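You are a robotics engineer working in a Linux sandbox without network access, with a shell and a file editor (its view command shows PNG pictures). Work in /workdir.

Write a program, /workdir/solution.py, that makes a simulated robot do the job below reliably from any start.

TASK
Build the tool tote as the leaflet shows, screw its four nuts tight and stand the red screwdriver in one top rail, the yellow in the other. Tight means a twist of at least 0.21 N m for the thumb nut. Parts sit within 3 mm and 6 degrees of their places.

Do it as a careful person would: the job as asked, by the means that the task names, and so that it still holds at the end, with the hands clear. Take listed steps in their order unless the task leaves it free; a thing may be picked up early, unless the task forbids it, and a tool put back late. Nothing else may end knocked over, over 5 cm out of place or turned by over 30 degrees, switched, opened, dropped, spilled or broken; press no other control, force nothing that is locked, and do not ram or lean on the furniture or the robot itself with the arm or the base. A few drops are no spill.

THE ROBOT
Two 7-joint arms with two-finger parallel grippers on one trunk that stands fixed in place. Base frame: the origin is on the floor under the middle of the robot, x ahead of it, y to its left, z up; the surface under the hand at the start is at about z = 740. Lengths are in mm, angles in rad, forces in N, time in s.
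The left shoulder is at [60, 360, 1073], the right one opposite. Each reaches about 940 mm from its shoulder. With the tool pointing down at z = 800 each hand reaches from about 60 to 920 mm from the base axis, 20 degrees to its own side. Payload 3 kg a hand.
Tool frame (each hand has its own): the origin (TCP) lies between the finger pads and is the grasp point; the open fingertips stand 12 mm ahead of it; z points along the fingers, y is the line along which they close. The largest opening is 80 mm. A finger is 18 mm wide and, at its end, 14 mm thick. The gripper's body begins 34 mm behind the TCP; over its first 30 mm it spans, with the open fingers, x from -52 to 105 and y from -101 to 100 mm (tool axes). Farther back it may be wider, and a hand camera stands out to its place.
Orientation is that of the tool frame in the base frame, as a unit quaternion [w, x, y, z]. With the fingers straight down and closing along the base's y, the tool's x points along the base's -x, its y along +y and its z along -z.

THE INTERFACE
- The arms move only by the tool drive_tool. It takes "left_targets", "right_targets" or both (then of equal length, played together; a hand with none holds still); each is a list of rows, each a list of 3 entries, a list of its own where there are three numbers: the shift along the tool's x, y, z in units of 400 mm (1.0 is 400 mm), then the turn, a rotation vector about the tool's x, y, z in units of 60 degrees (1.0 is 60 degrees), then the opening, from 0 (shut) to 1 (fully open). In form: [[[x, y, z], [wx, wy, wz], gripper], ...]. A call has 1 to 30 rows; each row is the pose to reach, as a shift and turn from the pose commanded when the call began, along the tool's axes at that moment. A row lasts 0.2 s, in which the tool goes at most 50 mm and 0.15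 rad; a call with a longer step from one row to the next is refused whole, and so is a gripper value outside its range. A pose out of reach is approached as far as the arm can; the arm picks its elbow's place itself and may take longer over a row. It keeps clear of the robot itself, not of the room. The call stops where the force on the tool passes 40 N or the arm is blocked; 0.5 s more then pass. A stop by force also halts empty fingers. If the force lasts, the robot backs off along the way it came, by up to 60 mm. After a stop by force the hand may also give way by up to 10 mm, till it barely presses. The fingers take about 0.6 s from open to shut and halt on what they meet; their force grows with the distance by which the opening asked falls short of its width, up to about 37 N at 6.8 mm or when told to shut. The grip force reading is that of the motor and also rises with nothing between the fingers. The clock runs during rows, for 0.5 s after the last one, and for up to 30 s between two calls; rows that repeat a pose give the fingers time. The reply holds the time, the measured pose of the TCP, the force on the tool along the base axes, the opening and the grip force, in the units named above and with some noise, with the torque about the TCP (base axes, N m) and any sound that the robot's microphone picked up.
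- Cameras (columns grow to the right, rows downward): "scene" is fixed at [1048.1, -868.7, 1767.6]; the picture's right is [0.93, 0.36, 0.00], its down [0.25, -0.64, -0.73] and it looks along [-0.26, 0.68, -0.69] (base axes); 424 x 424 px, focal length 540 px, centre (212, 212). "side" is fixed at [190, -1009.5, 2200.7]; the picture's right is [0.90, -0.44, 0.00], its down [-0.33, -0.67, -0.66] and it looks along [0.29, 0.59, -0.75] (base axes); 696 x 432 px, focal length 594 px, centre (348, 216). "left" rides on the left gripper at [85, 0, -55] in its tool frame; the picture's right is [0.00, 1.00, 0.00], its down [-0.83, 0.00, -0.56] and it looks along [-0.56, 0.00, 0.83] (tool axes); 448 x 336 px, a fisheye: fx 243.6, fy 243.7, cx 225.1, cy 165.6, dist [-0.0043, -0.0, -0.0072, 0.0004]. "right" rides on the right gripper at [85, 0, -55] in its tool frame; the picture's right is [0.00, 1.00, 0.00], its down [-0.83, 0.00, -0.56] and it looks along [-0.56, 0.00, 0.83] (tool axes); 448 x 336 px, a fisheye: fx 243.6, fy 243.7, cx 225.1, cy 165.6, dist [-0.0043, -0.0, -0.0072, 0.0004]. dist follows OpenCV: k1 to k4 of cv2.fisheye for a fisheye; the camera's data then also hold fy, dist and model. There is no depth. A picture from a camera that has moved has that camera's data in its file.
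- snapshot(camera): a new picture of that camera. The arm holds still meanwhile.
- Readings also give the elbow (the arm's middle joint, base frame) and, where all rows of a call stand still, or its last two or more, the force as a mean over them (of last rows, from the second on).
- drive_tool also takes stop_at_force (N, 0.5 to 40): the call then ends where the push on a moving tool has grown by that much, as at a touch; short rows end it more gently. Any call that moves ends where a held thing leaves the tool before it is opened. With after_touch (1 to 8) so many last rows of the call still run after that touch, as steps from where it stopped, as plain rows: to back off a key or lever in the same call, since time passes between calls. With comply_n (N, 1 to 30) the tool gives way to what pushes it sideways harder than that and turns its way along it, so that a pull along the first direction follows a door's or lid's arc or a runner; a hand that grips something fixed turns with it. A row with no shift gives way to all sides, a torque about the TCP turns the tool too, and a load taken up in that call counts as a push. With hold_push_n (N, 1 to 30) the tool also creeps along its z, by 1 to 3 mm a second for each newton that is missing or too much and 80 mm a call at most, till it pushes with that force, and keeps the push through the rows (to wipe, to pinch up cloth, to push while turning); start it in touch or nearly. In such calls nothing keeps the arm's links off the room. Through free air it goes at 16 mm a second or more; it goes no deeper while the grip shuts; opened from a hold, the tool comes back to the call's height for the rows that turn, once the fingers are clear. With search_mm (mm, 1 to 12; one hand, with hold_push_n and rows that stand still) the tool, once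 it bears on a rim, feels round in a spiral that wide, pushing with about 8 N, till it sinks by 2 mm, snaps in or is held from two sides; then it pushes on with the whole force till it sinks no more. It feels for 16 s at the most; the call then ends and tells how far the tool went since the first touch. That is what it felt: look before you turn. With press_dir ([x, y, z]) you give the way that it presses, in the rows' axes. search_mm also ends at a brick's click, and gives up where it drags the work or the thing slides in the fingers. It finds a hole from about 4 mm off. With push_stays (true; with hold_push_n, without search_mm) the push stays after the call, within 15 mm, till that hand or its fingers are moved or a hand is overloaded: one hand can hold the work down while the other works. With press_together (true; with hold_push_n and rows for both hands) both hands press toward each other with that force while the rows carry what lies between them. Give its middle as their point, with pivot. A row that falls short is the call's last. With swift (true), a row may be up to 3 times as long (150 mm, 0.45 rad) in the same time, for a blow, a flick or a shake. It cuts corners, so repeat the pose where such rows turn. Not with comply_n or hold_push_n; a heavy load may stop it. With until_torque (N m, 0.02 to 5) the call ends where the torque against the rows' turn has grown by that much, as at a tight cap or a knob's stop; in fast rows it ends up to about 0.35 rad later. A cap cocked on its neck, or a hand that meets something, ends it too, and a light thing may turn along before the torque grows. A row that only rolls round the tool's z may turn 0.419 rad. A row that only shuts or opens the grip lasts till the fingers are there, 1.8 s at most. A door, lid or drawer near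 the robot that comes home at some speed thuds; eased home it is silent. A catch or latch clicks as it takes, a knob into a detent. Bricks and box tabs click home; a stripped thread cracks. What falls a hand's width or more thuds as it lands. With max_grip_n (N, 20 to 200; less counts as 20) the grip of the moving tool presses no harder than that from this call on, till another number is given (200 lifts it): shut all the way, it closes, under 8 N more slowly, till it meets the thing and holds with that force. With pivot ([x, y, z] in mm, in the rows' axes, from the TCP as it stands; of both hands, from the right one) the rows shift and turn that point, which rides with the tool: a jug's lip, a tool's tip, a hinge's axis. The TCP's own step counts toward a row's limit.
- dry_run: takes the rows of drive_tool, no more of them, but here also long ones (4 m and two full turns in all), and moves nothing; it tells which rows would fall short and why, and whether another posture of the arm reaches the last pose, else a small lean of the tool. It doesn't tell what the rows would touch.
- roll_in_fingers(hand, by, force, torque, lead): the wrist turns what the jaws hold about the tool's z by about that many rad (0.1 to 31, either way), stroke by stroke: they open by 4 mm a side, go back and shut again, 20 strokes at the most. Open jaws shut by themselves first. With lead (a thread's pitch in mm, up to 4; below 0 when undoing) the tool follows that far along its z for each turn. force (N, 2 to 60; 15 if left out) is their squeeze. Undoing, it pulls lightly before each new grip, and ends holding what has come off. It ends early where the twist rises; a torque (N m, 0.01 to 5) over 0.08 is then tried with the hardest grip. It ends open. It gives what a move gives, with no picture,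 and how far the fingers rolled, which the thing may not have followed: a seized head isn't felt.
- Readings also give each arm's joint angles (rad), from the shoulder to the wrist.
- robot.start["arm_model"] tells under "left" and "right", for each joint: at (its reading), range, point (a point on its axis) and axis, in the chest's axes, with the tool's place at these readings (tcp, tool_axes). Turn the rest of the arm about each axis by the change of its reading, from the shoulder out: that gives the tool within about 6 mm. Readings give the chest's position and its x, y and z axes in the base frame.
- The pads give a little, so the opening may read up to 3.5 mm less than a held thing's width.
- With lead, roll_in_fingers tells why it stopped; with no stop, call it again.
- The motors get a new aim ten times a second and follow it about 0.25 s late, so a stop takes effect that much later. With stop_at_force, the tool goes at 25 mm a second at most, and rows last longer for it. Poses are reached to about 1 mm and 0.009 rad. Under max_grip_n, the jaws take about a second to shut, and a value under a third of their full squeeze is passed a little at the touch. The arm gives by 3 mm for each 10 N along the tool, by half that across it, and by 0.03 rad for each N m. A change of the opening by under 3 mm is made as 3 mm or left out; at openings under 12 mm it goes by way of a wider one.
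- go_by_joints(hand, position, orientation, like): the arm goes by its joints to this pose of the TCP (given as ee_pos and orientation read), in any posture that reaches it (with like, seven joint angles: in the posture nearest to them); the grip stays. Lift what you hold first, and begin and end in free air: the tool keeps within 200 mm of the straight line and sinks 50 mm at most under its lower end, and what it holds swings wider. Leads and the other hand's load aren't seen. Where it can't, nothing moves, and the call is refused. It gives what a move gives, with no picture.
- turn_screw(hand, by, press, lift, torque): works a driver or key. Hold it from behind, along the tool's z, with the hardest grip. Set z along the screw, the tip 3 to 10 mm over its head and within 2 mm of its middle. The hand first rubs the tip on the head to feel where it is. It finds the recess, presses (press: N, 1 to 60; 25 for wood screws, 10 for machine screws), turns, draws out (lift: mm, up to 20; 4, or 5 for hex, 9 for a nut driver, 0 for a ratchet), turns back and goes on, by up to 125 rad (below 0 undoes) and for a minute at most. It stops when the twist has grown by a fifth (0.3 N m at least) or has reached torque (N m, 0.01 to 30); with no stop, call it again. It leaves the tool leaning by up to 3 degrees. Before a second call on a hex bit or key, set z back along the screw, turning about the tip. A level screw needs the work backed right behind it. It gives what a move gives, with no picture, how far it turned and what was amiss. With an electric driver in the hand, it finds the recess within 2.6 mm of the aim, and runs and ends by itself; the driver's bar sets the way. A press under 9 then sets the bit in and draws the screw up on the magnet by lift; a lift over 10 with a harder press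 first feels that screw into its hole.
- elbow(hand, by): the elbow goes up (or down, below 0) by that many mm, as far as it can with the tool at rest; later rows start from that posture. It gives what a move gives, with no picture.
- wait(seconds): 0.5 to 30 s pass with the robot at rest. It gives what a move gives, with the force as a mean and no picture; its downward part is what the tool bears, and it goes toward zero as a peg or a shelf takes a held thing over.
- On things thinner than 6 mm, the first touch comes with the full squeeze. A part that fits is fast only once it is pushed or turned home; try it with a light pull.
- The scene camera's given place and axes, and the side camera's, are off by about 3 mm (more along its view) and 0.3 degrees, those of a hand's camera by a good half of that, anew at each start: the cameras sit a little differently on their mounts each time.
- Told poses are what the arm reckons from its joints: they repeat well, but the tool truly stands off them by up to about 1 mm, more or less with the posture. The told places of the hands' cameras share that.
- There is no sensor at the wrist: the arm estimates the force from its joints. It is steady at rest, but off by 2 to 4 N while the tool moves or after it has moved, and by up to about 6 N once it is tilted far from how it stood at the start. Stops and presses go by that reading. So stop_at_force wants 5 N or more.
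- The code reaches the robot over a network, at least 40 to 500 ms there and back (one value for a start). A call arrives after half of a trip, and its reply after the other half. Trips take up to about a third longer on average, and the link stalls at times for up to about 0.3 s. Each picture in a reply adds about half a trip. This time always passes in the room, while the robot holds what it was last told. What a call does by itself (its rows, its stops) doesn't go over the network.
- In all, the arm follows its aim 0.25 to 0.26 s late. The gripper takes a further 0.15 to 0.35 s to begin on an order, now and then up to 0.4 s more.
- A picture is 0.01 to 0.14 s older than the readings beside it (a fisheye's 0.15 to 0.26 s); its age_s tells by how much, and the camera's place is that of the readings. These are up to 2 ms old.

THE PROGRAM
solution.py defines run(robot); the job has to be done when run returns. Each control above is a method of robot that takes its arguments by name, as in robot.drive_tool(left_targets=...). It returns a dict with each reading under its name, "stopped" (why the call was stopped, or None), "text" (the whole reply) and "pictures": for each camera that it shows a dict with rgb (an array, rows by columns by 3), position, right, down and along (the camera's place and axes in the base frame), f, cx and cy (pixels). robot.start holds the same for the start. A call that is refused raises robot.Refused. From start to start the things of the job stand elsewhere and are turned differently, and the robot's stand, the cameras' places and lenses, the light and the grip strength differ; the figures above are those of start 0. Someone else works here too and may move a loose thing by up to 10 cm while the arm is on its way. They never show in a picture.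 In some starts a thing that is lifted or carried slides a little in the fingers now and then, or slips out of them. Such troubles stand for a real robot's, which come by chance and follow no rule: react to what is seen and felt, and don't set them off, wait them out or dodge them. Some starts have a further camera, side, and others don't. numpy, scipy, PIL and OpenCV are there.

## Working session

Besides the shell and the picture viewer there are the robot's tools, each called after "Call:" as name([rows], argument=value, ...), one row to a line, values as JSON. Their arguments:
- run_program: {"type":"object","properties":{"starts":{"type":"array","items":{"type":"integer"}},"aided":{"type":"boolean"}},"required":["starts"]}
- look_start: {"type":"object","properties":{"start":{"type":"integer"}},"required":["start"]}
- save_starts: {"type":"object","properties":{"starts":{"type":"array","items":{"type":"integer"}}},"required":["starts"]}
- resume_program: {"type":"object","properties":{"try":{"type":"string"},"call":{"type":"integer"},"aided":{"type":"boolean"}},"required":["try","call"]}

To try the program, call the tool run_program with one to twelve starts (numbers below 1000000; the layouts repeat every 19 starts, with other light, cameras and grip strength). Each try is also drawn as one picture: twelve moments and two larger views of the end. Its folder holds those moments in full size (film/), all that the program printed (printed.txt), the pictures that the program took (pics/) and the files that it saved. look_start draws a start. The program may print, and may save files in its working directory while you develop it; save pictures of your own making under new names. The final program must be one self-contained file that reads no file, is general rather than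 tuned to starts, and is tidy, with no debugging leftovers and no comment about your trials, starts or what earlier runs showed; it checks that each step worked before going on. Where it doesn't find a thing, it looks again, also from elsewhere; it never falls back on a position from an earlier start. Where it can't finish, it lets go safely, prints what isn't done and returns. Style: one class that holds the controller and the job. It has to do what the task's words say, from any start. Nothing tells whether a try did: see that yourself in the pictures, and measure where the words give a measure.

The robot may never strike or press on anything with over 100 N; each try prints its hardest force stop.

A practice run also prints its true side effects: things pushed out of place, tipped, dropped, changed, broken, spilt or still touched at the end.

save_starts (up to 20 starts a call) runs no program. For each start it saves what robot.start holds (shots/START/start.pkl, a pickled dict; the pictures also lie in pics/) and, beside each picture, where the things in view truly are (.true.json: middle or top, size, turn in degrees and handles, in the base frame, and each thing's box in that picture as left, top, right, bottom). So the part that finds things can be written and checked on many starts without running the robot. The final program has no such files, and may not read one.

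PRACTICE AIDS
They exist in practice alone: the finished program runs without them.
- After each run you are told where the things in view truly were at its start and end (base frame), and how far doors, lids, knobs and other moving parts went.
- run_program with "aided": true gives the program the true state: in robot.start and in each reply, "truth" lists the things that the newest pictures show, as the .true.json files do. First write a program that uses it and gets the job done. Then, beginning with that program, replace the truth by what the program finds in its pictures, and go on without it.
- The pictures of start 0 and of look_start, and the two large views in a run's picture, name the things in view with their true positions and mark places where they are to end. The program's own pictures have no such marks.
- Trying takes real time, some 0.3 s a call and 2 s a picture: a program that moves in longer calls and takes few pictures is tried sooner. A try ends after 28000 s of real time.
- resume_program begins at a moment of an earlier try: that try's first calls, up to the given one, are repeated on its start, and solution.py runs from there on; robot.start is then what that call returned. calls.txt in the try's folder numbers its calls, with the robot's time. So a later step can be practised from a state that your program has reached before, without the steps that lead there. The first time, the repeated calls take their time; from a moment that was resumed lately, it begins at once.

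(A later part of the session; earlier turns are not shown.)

```bash
cd /workdir && cat src/50_arms.py src/65_handle.py
```

```text
# ---------------------------------------------------------------- the job

HANDS = ("left", "right")
OTHER = {"left": "right", "right": "left"}
SIDE = {"left": 1, "right": -1}
WORKTOP = ((530, 990), (-680, 680))
NEAR_EDGE, RIGHT_EDGE = 520.0, -480.0                       # the table reaches at least this far
LEAFLET_FOOT, LEAFLET_END = 935.0, -215.0                   # the leaflet leans back from beyond this x, left of this y
SITE = pose(630, -20, TABLE, 90)                            # about where both hands reach all of the tote
HOVER = 30.0                                                # how far above its entry a part is first looked at
TIGHT = (0.25, 0.3)                                         # N m: the twist asked for, with a margin for the reading's noise
PAD_TORQUE = 0.012                                          # N m that the pads pass to a nut for each N of grip
LEAST_FALLEN = 0.75                                         # the share of its usual edges that a fallen part has to show
BENDS = [(0.5, 0.5, 0.5), (0.5, 0.9, 0.1), (0.9, 0.5, 0.1), (0.1, 0.9, 0.3), (0.9, 0.9, 0.2), (0.8, 0.0, 0.0)]
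DITHER = [(0, 0, 0), (0, 0, 0), (0.7, 0, 0), (-0.7, 0, 0), (0, 0.7, 0), (0, -0.7, 0), (0, 0, 0.5), (0, 0, -0.5)]

# cost: of the grasp itself; cramp: what little room and a long way add to it
Hold = namedtuple("Hold", "hand grasp cost cramp")


class Trouble(Exception):
    """A step did not go as planned."""


class ToteBuilder:
    def __init__(self, robot):
        self.robot = robot
        self.now = robot.start
        chest = np.eye(4)
        chest[:3, :3], chest[:3, 3] = np.array(self.now["chest axes"]).T, self.now["chest position"]
        self.shoulder = {h: carry(chest, robot.start["arm_model"][h]["point"][1]) for h in HANDS}
        self.bias = {h: np.zeros(3) for h in HANDS}         # the tool's reading less its place by the camera's data
        self.aim = {h: self.tcp(h) for h in HANDS}          # the pose last commanded
        self.opening = {h: 80.0 for h in HANDS}
        self.mount = {h: np.eye(4) for h in HANDS}          # how each camera truly sits
        self.calibrated = {h: False for h in HANDS}
        self.held = {h: None for h in HANDS}
        self.busy = None                                    # the hand that moved last
        self.floor = None
        self.loose = []                                     # parts on the table
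        self.built = [SimpleNamespace(kind="floor", seat=pose(), fast=True)]        # parts in the tote
        self.felt_home = pose(np.inf)                       # the seat into which a part was last felt to go
        self.missed = []                                    # fallen parts as they were taken to lie when a grasp failed
        self.stands = []                                    # the boards' rack and the screwdrivers' block
        self.right_edge = RIGHT_EDGE                        # how far the table is known to reach
        self.block_home = None                              # where the block stood, while it is pulled aside
        self.pulled_for = []                                # the parts for whose sake it was pulled
        self.drag = None                                    # how the floor is going to be dragged
        self.drags = 0                                      # how often it has been
        self.margin = 4.0                                   # the least room that a hand needs to take a part
        self.sited = False                                  # whether the floor lies where it is to stay

    # ------------------------------------------------------------ the arms

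    def tcp(self, hand):
        w, *xyz = self.now[hand + "_orientation"]
        T = pose(*self.now[hand + "_ee_pos"] - self.bias[hand])
        T[:3, :3] = Rotation.from_quat([*xyz, w]).as_matrix()
        return T

    def width(self, hand):
        return self.now[hand + "_gripper_width"]

    def bearing(self, hand, point):
        arm = point - self.shoulder[hand]
        return np.degrees(np.arctan2(arm[1], arm[0]))

    def reaches(self, hand, T, spare=4.0):
        arm = posture(self.shoulder[hand], T)
        return spare < arm.stretch < 460 and abs(arm.turn) < WRIST_SWING - 15 and arm.bend > -12

    def pulled_in(self, hand, T, spare=4.0):
        """T, drawn toward the shoulder as far as the arm's length asks."""
        inward = unit((self.shoulder[hand] - T[:3, 3]) * (1, 1, 0))
        for _ in range(3):
            T = pose(*inward * max(0.0, spare - posture(self.shoulder[hand], T).stretch)) @ T
        return T

    def drive(self, hand, path, openings=None, **options):
        """Take the tool through the poses, one to a row. Tells whether it was stopped by a force."""
        openings = openings or [self.opening[hand]] * len(path)
        self.opening[hand], self.busy = openings[-1], hand
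        for first in range(0, len(path), 20):
            start, part = self.aim[hand], path[first:first + 20]
            steps = [untwist(inv(start) @ T) for T in part]
            rows = [[(s[:3] / 400).tolist(), (s[3:] / 60).tolist(), w / 80] for s, w in zip(steps, openings[first:])]
            self.now = self.robot.drive_tool(**{hand + "_targets": rows}, **options)
            stopped, tcp = self.now["stopped"], self.tcp(hand)
            touched = bool(stopped) and "as much as was asked" in self.now["text"]
            self.aim[hand] = nearest_on([start] + part, tcp) if touched else part[-1]
            miss = untwist(inv(self.aim[hand]) @ tcp)
            shift, turn = np.linalg.norm(miss[:3]), np.linalg.norm(miss[3:])
            short = "out of reach" in self.now["text"]
            if short or (stopped and not touched) or (not touched and (shift > 1.8 or turn > 1)):
                self.aim[hand] = tcp
            self.check_grips()
            if short or (not options and (stopped or shift > 12 or turn > 5)):
                raise Trouble(f"the {hand} arm did not get where it was sent")
            if stopped:
                return True
        return False

    def check_grips(self):
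        for hand, part in self.held.items():
            if part and (f"({hand} hand): the held thing left" in self.now["text"] or self.width(hand) < 0.875 * part.span - 4.5):
                self.held[hand], self.aim[hand], self.busy = None, self.tcp(hand), hand
                raise Trouble(f"a {KINDS[part.kind].name} slipped out of the fingers")

    def move(self, hand, T, step=40.0, turn=7.5, rest=0, **options):
        return self.drive(hand, between(self.shoulder[hand], self.aim[hand], T, step, turn) + [T] * rest, **options)

    def feel(self, hand, T, force):
        """Go straight to T till the tool meets this force; slowly at both ends, where it is likely to."""
        start = self.aim[hand]
        length, gone, shares = max(apart3(start, T), 1.0), 0.0, []
        while gone < length:
            gone += 2.5 if gone < 9 or gone > length - 14 else 5.0
            shares.append(min(1.0, gone / length))
        path = [start @ twist(share * untwist(inv(start) @ T)) for share in shares]
        return self.drive(hand, path + [T], stop_at_force=force)

    def grip(self, hand, opening):
        self.opening[hand] = float(opening)
        self.drive(hand, [self.aim[hand]] * 2)
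        return self.width(hand)

    def settle(self, hand, T, points, within=0.45):
        """Move to T, and correct till these points of the tool's frame are where they should be."""
        for _ in range(4):
            before = self.now[hand + "_wrist_force"][2]
            self.move(hand, T, step=15, rest=1)
            if self.now[hand + "_wrist_force"][2] > before + 9:
                raise Trouble("a part met the tote too early")
            miss = np.linalg.norm((carry(self.tcp(hand), points) - carry(T, points))[:, :2], axis=1).max()
            if miss < within:
                break
            self.aim[hand] = T @ twist(0.6 * untwist(inv(T) @ self.tcp(hand)))

    def raise_elbow(self, hand):
        """The arm lets its elbow wander sideways, but reach and room are reckoned with it up."""
        arm = unit(posture(self.shoulder[hand], self.aim[hand]).wrist - self.shoulder[hand])
        elbow = self.now[hand + "_elbow"] - self.shoulder[hand]
        aside = abs(unit(np.cross(arm, UP)) @ elbow)
        if aside > max(50, 0.4 * np.linalg.norm(np.cross(arm, elbow))):
            self.now = self.robot.elbow(hand=hand, by=300)
            log("elbow", aside, unit(np.cross(arm, UP)) @ (self.now[hand + "_elbow"] - self.shoulder[hand]))

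    def travel(self, hand, T, rest=0):
        """Take the hand to T over what is on the table, with the other hand out of the way. A part is carried low."""
        other = OTHER[hand]
        if not self.held[other] and apart(self.aim[other], self.home(other)) > 8 and apart(T, self.home(hand)) > 8:
            self.travel(other, self.home(other))
        shoulder, start, part, cloud = self.shoulder[hand], self.aim[hand], self.held[hand], self.cloud()
        opening = self.width(hand) if part else 80.0

        def at(P, height):
            return self.pulled_in(hand, raised(P, height - P[2, 3]))

        def clear(P):
            bottom = carry(P @ part.grasp, SKINS[part.kind])[:, 2].min() if part else P[2, 3]
            low = max(min(start[2, 3], T[2, 3]), P[2, 3] + TABLE + (30 if part else 195) - bottom)
            return next((z for z in np.arange(low, 1150, 12) if self.room(hand, at(P, z), opening, cloud, part) > 20), 1150)

        across = [start] + between(shoulder, start, T, 30)
        heights = maximum_filter1d([float(clear(P)) for P in across], 3)
        heights = np.maximum(heights, [P[2, 3] * (not part) for P in across])
        heights = np.minimum(np.maximum.accumulate(heights), np.maximum.accumulate(heights[::-1])[::-1])
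        stops = [start] + [at(P, z) for P, z in zip(across, heights)] + [T]
        path = [P for A, B in zip(stops, stops[1:]) if not np.allclose(A, B) for P in between(shoulder, A, B, 40, 8)]
        self.drive(hand, [self.pulled_in(hand, P, 2) for P in path] + [T] * max(rest, not path))
        self.raise_elbow(hand)

    def home(self, hand):
        """Where the hand waits; over the table if it holds a part."""
        return tool((600, SIDE[hand] * 420, 1090) if self.held[hand] else (430, SIDE[hand] * 480, 1050))

    def go_home(self, hand):
        """Take the hand to where it waits; by the joints if the arm has wound itself up."""
        try:
            self.travel(hand, self.home(hand))
        except Trouble:
            if self.aim[hand][2, 3] < 880:
                raise
            *xyz, w = Rotation.from_matrix(self.home(hand)[:3, :3]).as_quat().tolist()
            self.now = self.robot.go_by_joints(hand=hand, position=self.home(hand)[:3, 3].tolist(), orientation=[w, *xyz],
                                               like=list(self.robot.start[hand + "_joint angles"]))
            self.aim[hand] = self.tcp(hand)
            self.check_grips()

    def back_off(self, hand):
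        """Get a hand out from among the parts, wherever it was stopped."""
        if self.held[hand] or self.aim[hand][2, 3] > 940:
            return
        if self.width(hand) > 2 and self.opening[hand] < self.width(hand):
            self.grip(hand, min(80.0, self.width(hand) + 12))
        self.move(hand, self.pulled_in(hand, self.aim[hand] @ pose(z=-60)), step=15)

    # ------------------------------------------------------------ room for the hand

    def things(self, *but):
        """Everything on the table as (kind, pose)."""
        parts = [(p.kind, p.pose) for p in self.loose + self.stands if not any(p is b for b in but)]
        built = [p for p in self.built if self.floor is not None and not any(p is b for b in but)]
        return parts + [(p.kind, self.floor @ p.seat) for p in built]

    def cloud(self, *but):
        return heap(*(carry(T, SKINS[kind]) for kind, T in self.things(*but)))

    def room(self, hand, T, opening, cloud, part=None):
        """The gap, up to 25 mm, that the hand at T and the part in it leave to the table and the cloud's points."""
        corners = carry(T, RIG_CORNERS)
        lowest = corners[:, 2].min()
        leaflet = np.maximum(LEAFLET_FOOT + 0.3 * (corners[:, 2] - TABLE) - corners[:, 0], LEAFLET_END - corners[:, 1])
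        gaps = [25, lowest - TABLE, leaflet.min() + 10, arm_gap(self.shoulder[hand], T, cloud)]
        bodies = [(RIG, T, lowest), (Shape((), np.array(fingers(opening)), ()), T, T[2, 3] - 20)]
        if part:
            bodies.append((SHAPES[part.kind], T @ part.grasp, carry(T @ part.grasp, SKINS[part.kind])[:, 2].min()))
        for shape, place, bottom in bodies:
            points = carry(inv(place), above(cloud, bottom - 25))
            reach = np.abs(shape.boxes).max((0, 1), initial=40) + 25
            gaps.append(distance(shape, points[(np.abs(points[:, :2]) < reach[:2]).all(1)]).min(initial=25))
        return min(gaps)

    # ------------------------------------------------------------ handling

    def come_to(self, hand, part, grasp):
        """Come near a part along the tool's axis, looking at it twice."""
        self.opening[hand] = gape(part.kind, grasp)
        first = stance(part.pose) @ grasp @ pose(z=-110)
        if part.kind == "handle" and not fallen(part.pose):     # seen edge-on, it is too like the ribs of the rack
            first = min((first @ pose(y=y) for y in (35, -35)), key=lambda T: apart(T, pose(*self.shoulder[hand])))
        self.travel(hand, self.pulled_in(hand, first, 6), rest=2)
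        self.sight(hand, part, 4)
        self.move(hand, self.pulled_in(hand, stance(part.pose) @ grasp @ pose(z=-45), 2), step=25, rest=2)
        self.sight(hand, part, 1.5)

    def take_hold(self, hand, part, grasp):
        name, thick = KINDS[part.kind].name, span(part.kind, grasp)
        self.come_to(hand, part, grasp)
        goal = stance(part.pose) @ grasp
        thin = fingertips(goal, self.opening[hand]) < TABLE + 2.2       # then the table is felt for, to get a hold at all
        self.move(hand, goal @ pose(z=-28), step=25)
        if self.feel(hand, raised(goal, -4 * thin), 8 - 3 * thin):
            if apart3(self.tcp(hand), goal) > 4.5:
                raise Trouble(f"the fingers met something on the way to a {name}")
            self.move(hand, raised(self.aim[hand], self.over(hand, self.aim[hand]) + (1.8 if thin else 2.8)), rest=1)
        if self.grip(hand, 0) > thick + 2.5 and fallen(part.pose) and not self.held[OTHER[hand]]:
            self.move(hand, raised(self.aim[hand], 8), step=4, rest=3)  # once it is free, it turns straight between the pads
            goal = raised(goal, 8)
        if not thick - 4.5 < self.width(hand) < thick + 2.5:
            self.missed.append(part)
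            raise Trouble(f"the fingers did not close on a {name}")
        miss = untwist(inv(self.tcp(hand)) @ goal)
        part.grasp, part.span = twist(miss * BETWEEN_PADS) @ inv(squared(part.kind, grasp)), thick

    def pick(self, move):
        hand, part = move.hand, move.part
        self.take_hold(hand, part, move.grasp)
        self.held[hand], part.origin, self.margin = part, stance(part.pose), 4.0
        self.loose = [p for p in self.loose if p is not part]
        self.move(hand, self.pulled_in(hand, raised(self.aim[hand], lift(part.kind)), 1), step=10)

    def let_go(self, hand):
        """Open a little, and draw back along the tool's axis."""
        self.held[hand] = None
        self.grip(hand, min(80.0, self.width(hand) + 12))
        self.move(hand, self.pulled_in(hand, self.aim[hand] @ pose(z=-45), 0), step=15, rest=2)

    def set_down(self, hand, place):
        part = self.held[hand]
        self.travel(hand, raised(place, 40) @ inv(part.grasp), rest=2)
        if self.sight_held([self.look(hand)], 3):
            self.move(hand, raised(place, 10) @ inv(part.grasp), step=15)
        self.feel(hand, raised(place, -4) @ inv(part.grasp), 6)
        part.pose = place
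        self.loose.append(part)
        self.let_go(hand)
        self.sight(hand, part, 2)

    def hand_over(self, giver, plan):
        """Hold a part out, and take it with the other hand."""
        part, taker = self.held[giver], OTHER[giver]
        self.travel(giver, plan.place @ inv(part.grasp), rest=2)
        self.sight_held([self.look(giver)], 3)
        taken = SimpleNamespace(kind=part.kind, pose=self.tcp(giver) @ part.grasp @ plan.turn, origin=part.origin)
        self.take_hold(taker, taken, plan.grasp)
        self.held[taker] = taken
        self.let_go(giver)
        self.move(giver, self.aim[giver] @ pose(z=-50))
        self.travel(giver, self.home(giver))
        self.sight_held([self.look(taker)], 3)

    def put_aside(self, parts, keep_off, good=None):
        """Take the first of the parts that can be taken to a free spot. Tells whether there was one."""
        for part in parts:
            move = self.plan_aside(part, keep_off, good or (lambda p: self.handy(p, keep_off)))
            if move:
                self.pick(move)
                self.set_down(move.hand, move.place)
                return True
        return False

    def line_up(self, hand, seat, height, spread):
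        """Bring the held part to this height over the seat. Gives the tool's pose for the seat itself."""
        part = self.held[hand]
        for _ in range(5):
            own = self.look(hand)
            seen = self.tote_in(own, spread)
            if part.kind != "rail" or np.linalg.norm(carry(seen, seat[:3, 3]) - carry(self.floor, seat[:3, 3])) > 3:
                self.floor = seen
            if not self.sight_held([own] + self.side_views(hand, 2), spread):
                raise Trouble(f"a {KINDS[part.kind].name} has moved in the fingers")
            goal = upright(self.floor @ seat) @ inv(part.grasp)
            points = carry(part.grasp, ends(part.kind))
            miss = carry(raised(goal, height), points) - carry(self.tcp(hand), points)
            across, down = np.linalg.norm(miss[:, :2], axis=1).max(), -miss[:, 2].mean()
            log("miss", round(across, 2), round(down, 1))
            if across > 2 and down > 2:
                self.move(hand, raised(goal, height + down), step=10, turn=3)
            if across > 0.5 or abs(down) > 2:
                self.settle(hand, raised(goal, height), points)
            if across < 1.5 and abs(down) < 2:
                break
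            spread = 1
        return goal

    def bring_over(self, move, seat):
        """Hold a part well above its seat, with the other hand looking on where its own camera can't tell."""
        hand, part = move.hand, move.part
        if not self.held[hand]:
            if part.kind == "rail":                         # in the hand it hides its rods, so they are looked at first
                self.opening[hand] = 80.0
                self.floor = self.tote_in(self.look_from(hand, raised(self.floor @ seat, 30) @ move.grasp), 3)
            self.pick(move)
        self.travel(hand, raised(self.floor @ seat, KINDS[part.kind].entry + HOVER) @ inv(part.grasp), rest=2)
        spot = self.lookout(OTHER[hand]) if part.kind in BOARDS + DRIVERS else None
        if spot is not None:
            self.opening[OTHER[hand]] = 80.0
            self.travel(OTHER[hand], spot, rest=2)

    def over(self, hand, goal):
        return self.tcp(hand)[2, 3] - goal[2, 3]

    def lower(self, hand, goal):
        """Lower the held part toward its seat. Gives how far over it the part stays."""
        part = self.held[hand]
        entry = KINDS[part.kind].entry
        if part.kind in ("long", "rail") and self.over(hand, goal) > entry:
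            if self.feel(hand, raised(goal, entry - 9), 7) and self.over(hand, goal) > entry - 5:
                return entry
            self.sight_held([self.look(hand)] + self.side_views(hand, 2), 3)
            slope = np.ptp(carry(self.tcp(hand) @ part.grasp, ends(part.kind))[:, 2])
            log("slope", round(slope, 1))
            if slope > 5:                                   # its far end has caught, which the arm can't feel
                return entry
        self.feel(hand, raised(goal, -4), 7)
        if 2.3 < self.over(hand, goal) < 12:
            log("height0", part.kind, round(self.over(hand, goal), 1))
            self.feel(hand, raised(goal, -4), 7)
        return self.over(hand, goal)

    def put_in(self, move):
        """Take a part, lower it into its seat and see that it sits there."""
        hand, part, info = move.hand, move.part, KINDS[move.part.kind]
        self.bring_over(move, move.seat)
        height = info.entry
        for attempt, (dx, dy, yaw) in enumerate(DITHER):
            goal = self.line_up(hand, move.seat @ pose(dx, dy, 0, yaw), height + 5, 1 if attempt else 3)
            height = self.lower(hand, goal)
            log("height", part.kind, attempt, round(height, 1))
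            if height < (12 if part.kind == "rail" else 2.3):       # a rail that is on its rods drops the rest
                break
            self.move(hand, raised(self.aim[hand], height + 5 - self.over(hand, goal)), step=5, rest=2)
        else:
            raise Trouble(f"a {info.name} does not go into its place")
        self.felt_home = move.seat
        self.let_go(hand)
        own, placed = self.look(hand), [(SHAPES[part.kind], self.floor @ move.seat)]
        self.floor = self.tote_in(own, 1.5, placed)
        if not self.find_in_seat([own] + self.side_views(hand, 2, placed), part.kind, move.seat, [self.hand_at(hand)]):
            raise Trouble(f"a {info.name} is not seen in its place")

    def slide_board(self, board, good):
        """Draw a long board along its slot, so that the hand can take it beside the handle board."""
        shifts = [side * length * board.pose[:2, 0] for length in (60, 70, 50) for side in (1, -1)]
        move = self.plan_slide(board, AT_BOARD_END, shifts, good)
        if move:
            self.take_hold(move.hand, board, move.grasp)
            self.move(move.hand, raised(move.shift @ stance(board.pose) @ move.grasp, 0.5), step=8, stop_at_force=15)
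            board.pose = upright(self.tcp(move.hand) @ board.grasp)
            self.let_go(move.hand)
        return bool(move)

    def slide(self, part, good):
        """Draw a part over the table with the fingertips on its top, to where the fingers can get around it."""
        move = self.plan_fingertip_slide(part, good)
        if not move:
            return False
        hand = move.hand
        self.come_to(hand, part, move.grasp)
        self.move(hand, raised(stance(part.pose) @ move.grasp, 6), step=20)
        self.feel(hand, raised(stance(part.pose) @ move.grasp, -6), 5)
        start = self.aim[hand]
        path = between(self.shoulder[hand], start, move.shift @ start, 10)
        self.drive(hand, [start] * 8 + path, hold_push_n=8, press_dir=(-start[2, :3]).tolist())
        part.pose = pose(*(self.tcp(hand) - start)[:2, 3]) @ part.pose
        self.move(hand, raised(self.aim[hand], 10), step=10)
        self.move(hand, self.aim[hand] @ pose(z=-60), rest=2)
        if fallen(part.pose):
            raise Trouble(f"a {KINDS[part.kind].name} that had fallen was drawn into the open")
        self.sight(hand, part, 8)
        return True

    def pull_block(self, move, keep_off):
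        """Pull the screwdrivers' block, unless a part has to be taken out of its way first."""
        tree = cKDTree(move.swept[:, :2])
        blocking = [p for p in self.small() if tree.query(carry(p.pose, footprint(p.kind))[:, :2])[0].min() < 8]
        if blocking:
            return self.put_aside(blocking, np.r_[keep_off, move.swept])
        hand, driver, block = move.hand, move.part, self.block_load()[0]
        self.block_home = block.pose if self.block_home is None else self.block_home
        self.take_hold(hand, driver, move.grasp)
        start = self.aim[hand]
        self.move(hand, move.shift @ start, step=8, stop_at_force=12)
        for part in self.block_load():
            part.pose = pose(*(self.aim[hand] - start)[:2, 3]) @ part.pose
        self.let_go(hand)
        if apart(block.pose, self.block_home) < 20:
            self.block_home = None
        return True

    def shift_block(self, part, keep_off, good):
        """Pull the screwdrivers' block aside if only that lets a hand move the part."""
        def movable(p):
            loose, self.loose = self.loose, [q for q in self.loose if q is p or q.kind not in SMALL]
            move = self.in_reach(p) and (self.plan_aside(p, keep_off, lambda q: self.handy(q, keep_off))
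                                         or p.kind == "rail" and self.plan_fingertip_slide(p, good))
            self.loose = loose
            return move

        load = self.block_load()
        if len(load) < 3 or sum(p is part for p in self.pulled_for) > 1 or movable(part):
            return False
        for length, side in itertools.product((40, 70, 100, 130, 160), (1, -1)):
            shift = load[0].pose[:2, 0] * side * length
            move = self.plan_pull(shift)
            if move and self.if_moved(load, pose(*shift), movable, part) and self.pull_block(move, keep_off):
                self.pulled_for += [part] if self.block_home is not None else []
                return True
        return False

    def return_block(self, keep_off):
        """Pull the screwdrivers' block back to where it stood."""
        block = self.block_load()[0]
        along = block.pose[:2, 0]
        move = self.plan_pull(along * (along @ (self.block_home - block.pose)[:2, 3]))
        if not (move and self.pull_block(move, keep_off)):
            raise Trouble("the screwdrivers' block can't be put back")

    def clear_around(self, part, keep_off, ways=None):
        """Take away one of the small parts that keep the hand from this one."""
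        others = self.small(part)
        for hold in itertools.islice(self.holds(part, self.cloud(part, *others), ways=ways or touches(part)), 12):
            way = self.approach(hold.hand, part, hold.grasp)

            def clear(p):
                return self.way_cost(hold.hand, way, gape(part.kind, hold.grasp), heap(carry(p.pose, SKINS[p.kind])), 4)

            if self.put_aside([p for p in others if not clear(p)], keep_off, lambda p: clear(p) and self.handy(p, keep_off)):
                return True
        return False

    def kept_free(self, route):
        """Points that parts must not be put near: the floor's route, the tote at its end, the block's way back."""
        return heap(carry(route[-1], FINISHED), self.block_at_home(), *(carry(T, FLOOR_RIM * 1.15) for T in route))

    def make_room(self, parts, keep_off, good):
        """Do one thing that brings one of the parts nearer to passing the test. Tells whether there was one."""
        return any(p.kind == "long" and self.slide_board(p, good) for p in parts) or \
            any(p.kind == "rail" and self.slide(p, good) for p in parts) or \
            any(self.in_reach(p) and self.clear_around(p, keep_off) for p in parts) or \
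            any(p.kind in SMALL and self.shift_block(p, keep_off, good) for p in parts) or \
            any(not self.in_reach(p) and self.clear_around(p, keep_off) for p in parts)

    def misplaced(self, part, route):
        """Whether a part lies on the floor's route, or would be out of reach once the tote stands at its end."""
        return len(route) > 1 and intrusion(route, carry(part.pose, SKINS[part.kind])) > 0 or \
            self.hemmed(part, carry(route[-1], FINISHED))

    def clear_way(self, parts, route):
        """Do one thing toward getting these parts out of the way. Tells whether there was one."""
        keep_off, parts = self.kept_free(route), sorted(parts, key=lambda p: p.kind != "rail")
        return self.put_aside(parts, keep_off, lambda p: self.handy(p, keep_off) and not self.misplaced(p, route)) or \
            self.make_room([p for p in parts if not self.handy(p, NOTHING)], keep_off,
                           lambda p: self.handy(p, NOTHING) or not self.misplaced(p, route))

    def drag_floor(self, drag):
        """Drag the floor by one of its posts."""
        hand, post = drag.hand, SimpleNamespace(kind="post", pose=self.floor @ drag.post.seat)
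        self.built = [p for p in self.built if p is not drag.post]
        try:
            self.take_hold(hand, post, drag.grasp)
        finally:
            self.built.append(drag.post)
        stops = [self.aim[hand]] + [T @ drag.post.seat @ drag.grasp for T in drag.route]
        self.drive(hand, [T for A, B in zip(stops, stops[1:]) for T in between(self.shoulder[hand], A, B, 12, 4)])
        self.floor = drag.route[-1]
        self.let_go(hand)
        self.look_at_tote(hand)
        if any(intrusion(drag.route + [self.floor], carry(p.pose, SKINS[p.kind])) > 20 for p in self.small()):
            raise Trouble("the floor may have pushed a part along")

    def look_at_tote(self, hand):
        spot = self.floor[:3, 3] + (-30, 0, 250)
        self.floor = self.tote_in(self.look_from(hand, tool(spot, self.bearing(hand, spot) / 2)), 9)
```

```bash
cd /workdir && cat src/70_nuts.py src/80_job.py
```

```text
    # ------------------------------------------------------------ the nuts

    def swing(self, hand, seat):
        """Where the hand has most room to turn a nut: its yaw from the floor's, and the angle clockwise from there."""
        spot, cloud = carry(self.floor @ seat, (0, 0, NUT_GRIP)), above(self.cloud(), TABLE + ROD_TOP + 16)
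        middle = self.bearing(hand, spot) - SIDE[hand] * WRIST_MIDDLE
        runs = itertools.groupby(middle + np.arange(156, -157, -3),
                                 lambda yaw: self.room(hand, tool(spot, yaw), NUT_GAPE, cloud) > 6)
        yaws = max((list(run) for free, run in runs if free), key=len, default=[])
        if len(yaws) < 8 or posture(self.shoulder[hand], tool(spot)).stretch < 1:
            raise Trouble("there is no room to turn a thumb nut")
        return yaws[0] - yaw_of(self.floor), min(yaws[0] - yaws[-1], 150.0)

    def set_nut(self, move):
        """Take a nut, put it on the tip of its rod and give it a first turn under a light push."""
        hand = move.hand
        first, swing = self.swing(hand, move.seat)
        log("swing", first, swing)
        seat = tool(carry(move.seat, move.grasp[:3, 3]), first) @ inv(move.grasp)
        self.bring_over(move, seat)
        for spread in (3, 1, 1):
            goal = self.line_up(hand, seat, KINDS["nut"].entry + 4, spread)
            self.feel(hand, goal, 5)
            self.drive(hand, [self.aim[hand]] * 5, hold_push_n=5)
            log("height nut", round(self.over(hand, goal), 1))
            if self.over(hand, goal) > THREAD + 0.8:
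                self.drive(hand, [self.aim[hand]] * 3, hold_push_n=5, search_mm=4)
                log("height nut", round(self.over(hand, goal), 1))
            if self.over(hand, goal) < THREAD + 0.8:
                break
            self.move(hand, raised(self.aim[hand], 10), step=5, rest=2)
        else:
            raise Trouble("a thumb nut does not go onto its rod")
        self.drive(hand, rolled(self.aim[hand], swing, 8), hold_push_n=5)
        self.held[hand] = None
        self.grip(hand, NUT_GAPE)
        self.aim[hand] = self.tcp(hand)
        self.built.append(SimpleNamespace(kind="nut", seat=raised(seat, THREAD - swing / 360), fast=False))
        self.tighten(hand, self.built[-1], first, swing)

    def come_to_nut(self, nut):
        """Take up the turning of a nut that is on its rod."""
        spot = carry(self.floor @ nut.seat, (0, 0, NUT_GRIP))
        hand = max(HANDS, key=lambda h: posture(self.shoulder[h], tool(spot)).stretch)
        first, swing = self.swing(hand, nut.seat)
        grasp = tool(carry(nut.seat, (0, 0, NUT_GRIP + 1)), first)
        self.opening[hand] = NUT_GAPE
        self.travel(hand, raised(self.floor @ grasp, 50), rest=2)
        self.floor = self.tote_in(self.look(hand), 4)
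        self.move(hand, raised(self.floor @ grasp, 25), step=15)
        if self.feel(hand, self.floor @ grasp, 8):
            raise Trouble("the fingers met something on the way to a thumb nut")
        self.tighten(hand, nut, first, swing)

    def sight_nut(self, hand, nut):
        """See that a nut is as far down its rod as its turns should have taken it."""
        view = self.look(hand)
        self.floor = self.tote_in(view, 2)
        T, quality, _ = fit(SHAPES["nut"], self.floor @ nut.seat, [view], (0.15, 0.15, 2, 0.3, 0.3, 0),
                            [(self.tote(), self.floor)])
        log("nut", round(nut.seat[2, 3] - RAIL_TOP, 2), round((inv(self.floor) @ T)[2, 3] - RAIL_TOP, 2), round(quality, 2))
        least = 0.35 if self.opening[hand] else 0.15        # between the shut black pads little of it shows
        if quality < least or (inv(self.floor @ nut.seat) @ T)[2, 3] > 2:
            raise Trouble("a thumb nut does not go down its rod")

    def tighten(self, hand, nut, first, swing):
        """Turn a nut stroke by stroke, slowly at the end, till it is down and has stood up to the torque twice running."""
        stops, left = 0, 360 * (nut.seat[2, 3] - RAIL_TOP)
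        for stroke in itertools.count():
            if stroke % 6 == 0:
                self.sight_nut(hand, nut)
            start, yaw = yaw_of(self.floor) + first, heading(self.aim[hand])
            centred = tool(carry(self.floor @ nut.seat, (0, 0, NUT_GRIP)), yaw)
            back = [self.aim[hand], centred] + rolled(centred, wrap(yaw - start + 90) - 90, 23)
            self.drive(hand, back + back[-1:] * 2, openings=[NUT_GAPE] * (len(back) + 1) + [0])
            if not 2 * NUT_R - 4 < self.width(hand) < 2 * NUT_R + 2.5:
                raise Trouble("the fingers did not close on a thumb nut")
            tight = float(np.clip(PAD_TORQUE * self.now[hand + "_grip_force"], *TIGHT))
            angle, step, torque = (min(swing, 50), 6, tight) if stops or left < 75 else (min(swing, left - 50), 23, 0.45)
            stopped = self.drive(hand, rolled(self.aim[hand], angle, step), until_torque=torque)
            stops = stops + 1 if stopped else 0
            left -= wrap(start - heading(self.tcp(hand)) - 90) + 90
            log("stroke", stroke, round(left), stops)
            if stops > 1 and left < -30 or stops > 4 or left < -700:       # at the last, the pads have long been slipping
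                break
            nut.seat[2, 3] = RAIL_TOP + max(left, 0) / 360
        nut.seat[2, 3] = RAIL_TOP
        self.let_go(hand)
        self.sight_nut(hand, nut)
        nut.fast = True

    # ------------------------------------------------------------ the steps of the leaflet

    def bring_floor(self):
        """Do the next thing that leads to the floor lying where both hands can work on it, with room around.

        Tells whether there was anything to do.
        """
        if self.drag is None and self.site_cost(self.floor) > (8 if self.drags < 3 else 25):
            self.drag = self.plan_drag()
            if not self.drag and self.site_cost(self.floor) > 25:
                raise Trouble("the floor can't be brought within reach")
        route = self.drag.route if self.drag else [self.floor]
        parts = [p for p in self.small() if self.misplaced(p, route)]
        if self.clear_way(parts, route):
            return True
        shut = [] if self.drag or self.drags > 3 else [test for test in map(self.shut_out, parts) if test(self.floor)]
        freeing = shut and self.plan_drag(parts)
        if freeing and not all(test(freeing.route[-1]) for test in shut):
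            self.drag = freeing
        elif parts and self.drag and not self.drag.wary:
            self.drag = self.plan_drag(parts) or self.drag
            self.drag.wary = True
        elif self.block_home is not None:
            self.return_block(self.kept_free(route))
        elif self.drag:
            drag, self.drag, self.drags, self.pulled_for = self.drag, None, self.drags + 1, []
            self.drag_floor(drag)
        else:
            self.sited = not self.wanted("post")
            return False
        return True

    def go_on_with(self, hand):
        """Take the part in a hand to a free spot, or else to its seat; by way of the other hand if it is held the wrong way."""
        part, keep_off = self.held[hand], self.kept_free([self.floor])
        part.pose = self.tcp(hand) @ part.grasp

        def onward(part, hold):
            aside = part.kind in SMALL and (self.plan_aside(part, keep_off, lambda p: self.handy(p, keep_off), hold)
                                            or self.plan_aside(part, NOTHING, lambda p: True, hold))
            return aside or part.kind == self.due() and self.plan_seat(part, hold)

        move = onward(part, Hold(hand, inv(part.grasp), 0, 0))
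        if move and hasattr(move, "seat"):
            (self.set_nut if part.kind == "nut" else self.put_in)(move)
        elif move:
            self.set_down(hand, move.place)
        else:
            plan = self.plan_hand_over(hand, onward)
            if not plan:
                raise Trouble(f"a {KINDS[part.kind].name} is held the wrong way")
            self.hand_over(hand, plan)

    def rescue(self, part):
        """Take up a part that has fallen over, or make room for that. Tells whether anything could be done."""
        keep_off, ways = self.kept_free([self.floor]), GRASPS[part.kind] + SIDE_GRASPS[part.kind]

        def holds(turn, ways):
            found = self.holds(part, self.cloud(part), ways=turned(turn, ways))
            found = sorted(found, key=lambda hold: hold.cost + hold.cramp - (hold.hand == "left"))
            return [hold._replace(grasp=inv(turn) @ hold.grasp) for hold in found]

        def direct(turn):
            if part.kind in SMALL:
                moves = [self.if_at(part, part.pose @ turn, lambda p: self.plan_aside(p, keep_off, lambda q: self.handy(q, keep_off)))]
            else:
                moves = (self.plan_seat(part, hold) for hold in holds(turn, GRASPS[part.kind])[:30])
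            return next((move for move in moves if move and move.cost < 16), None)

        def passed_on(turn):
            return next((hold for hold in holds(turn, ways)[:30] if any(takings(part.kind, hold.grasp))), None)

        def free(p):
            return any(hold.cramp < 1.8 and ((inv(turn) @ hold.grasp)[2, 2] < -0.8 or any(takings(p.kind, inv(turn) @ hold.grasp)))
                       for turn in guises(p) for hold in self.holds(p, self.cloud(p), ways=turned(turn, ways)))

        for test, turn in itertools.product((direct, passed_on), guises(part)):
            hold = test(turn)
            if hold:
                self.pick(SimpleNamespace(part=part, hand=hold.hand, grasp=turn @ hold.grasp))
                part.grasp = part.grasp @ squared(part.kind, turn @ hold.grasp) @ inv(squared(part.kind, hold.grasp))
                return True
        return any(self.clear_around(part, keep_off, turned(turn, ways)) for turn in guises(part)) or self.slide(part, free)

    def step(self):
        """Do the next thing that is due. Tells whether there was one."""
        for hand in filter(self.held.get, HANDS):
            self.go_on_with(hand)
            return True
        for nut in self.built:
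            if not nut.fast:
                self.come_to_nut(nut)
                return True
        if any(fallen(part.pose) and self.rescue(part) for part in self.loose):
            return True
        kind = self.due()
        if not kind:
            return False
        parts = [p for p in self.loose if p.kind == kind]
        move = min(filter(None, map(self.plan_seat, parts)), default=None,
                   key=lambda m: m.cost + apart(m.part.pose, SITE) / 200)
        keep_off = self.kept_free([self.floor])
        easy_post = kind == "post" and move and move.cost < 4
        if len(self.built) > 1 and not self.sited and not easy_post and self.bring_floor():
            return True
        if kind in DRIVERS and self.block_home is not None:
            self.return_block(keep_off)
        elif move:
            (self.set_nut if kind == "nut" else self.put_in)(move)
        elif not (kind in SMALL and self.put_aside(parts, keep_off, self.plan_seat)
                  or self.make_room(parts, keep_off, self.plan_seat)):
            if self.margin < 2:
                raise Trouble(f"a {KINDS[kind].name} can't be brought to its place")
            self.margin = 1.0
        return True

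    def take_stock(self):
        """Get the hands clear and find out anew where everything is."""
        suspect = self.aim.get(self.busy)
        if all(self.held.values()):
            self.let_go(self.busy)
        for hand in HANDS:
            self.back_off(hand)
        for hand in sorted(HANDS, key=lambda h: h == self.busy) if self.busy else ():
            self.go_home(hand)
        self.drag, self.sited = None, self.sited and len(self.wanted("short")) < 2
        self.survey(suspect)

    def leave(self):
        """Put back what is still in a hand, and take the hands away."""
        for hand, part in self.held.items():
            try:
                if part:
                    T = raised(part.origin, 30) @ inv(part.grasp)
                    self.travel(hand, T if self.reaches(hand, T) and T[2, 2] < -0.5 else self.home(hand))
                    self.feel(hand, raised(self.aim[hand], TABLE - self.aim[hand][2, 3]), 6)
                    self.let_go(hand)
                self.back_off(hand)
                self.go_home(hand)
            except (Trouble, self.robot.Refused) as trouble:
                print(f"While leaving: {trouble}.")

    def build(self):
        """Do the job. After any trouble, take stock and go on from there, as long as the work advances."""
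        troubles, idle, lost = 0, 0, True
        while troubles < 8 and idle < 25:
            before = sum(p.fast for p in self.built)
            try:
                if lost:
                    self.take_stock()
                lost = False
                checkpoint(self)
                if not self.step():
                    break
            except (Trouble, ValueError, self.robot.Refused) as trouble:
                print(f"Taking stock again: {trouble}.")
                log("TROUBLE", trouble, ">".join(f.name for f in traceback.extract_tb(trouble.__traceback__)))
                troubles, lost = troubles + 1, True
            troubles, idle = (0, 0) if sum(p.fast for p in self.built) > before else (troubles, idle + 1)
        self.leave()
        self.built = [p for p in self.built if p.fast]
        undone = [f"{len(self.wanted(kind))} x {info.name}" for kind, info in KINDS.items() if self.wanted(kind)]
        print("Not done: " + ", ".join(undone) + "." if undone else "The tote is built.")


def run(robot):
    ToteBuilder(robot).build()
```

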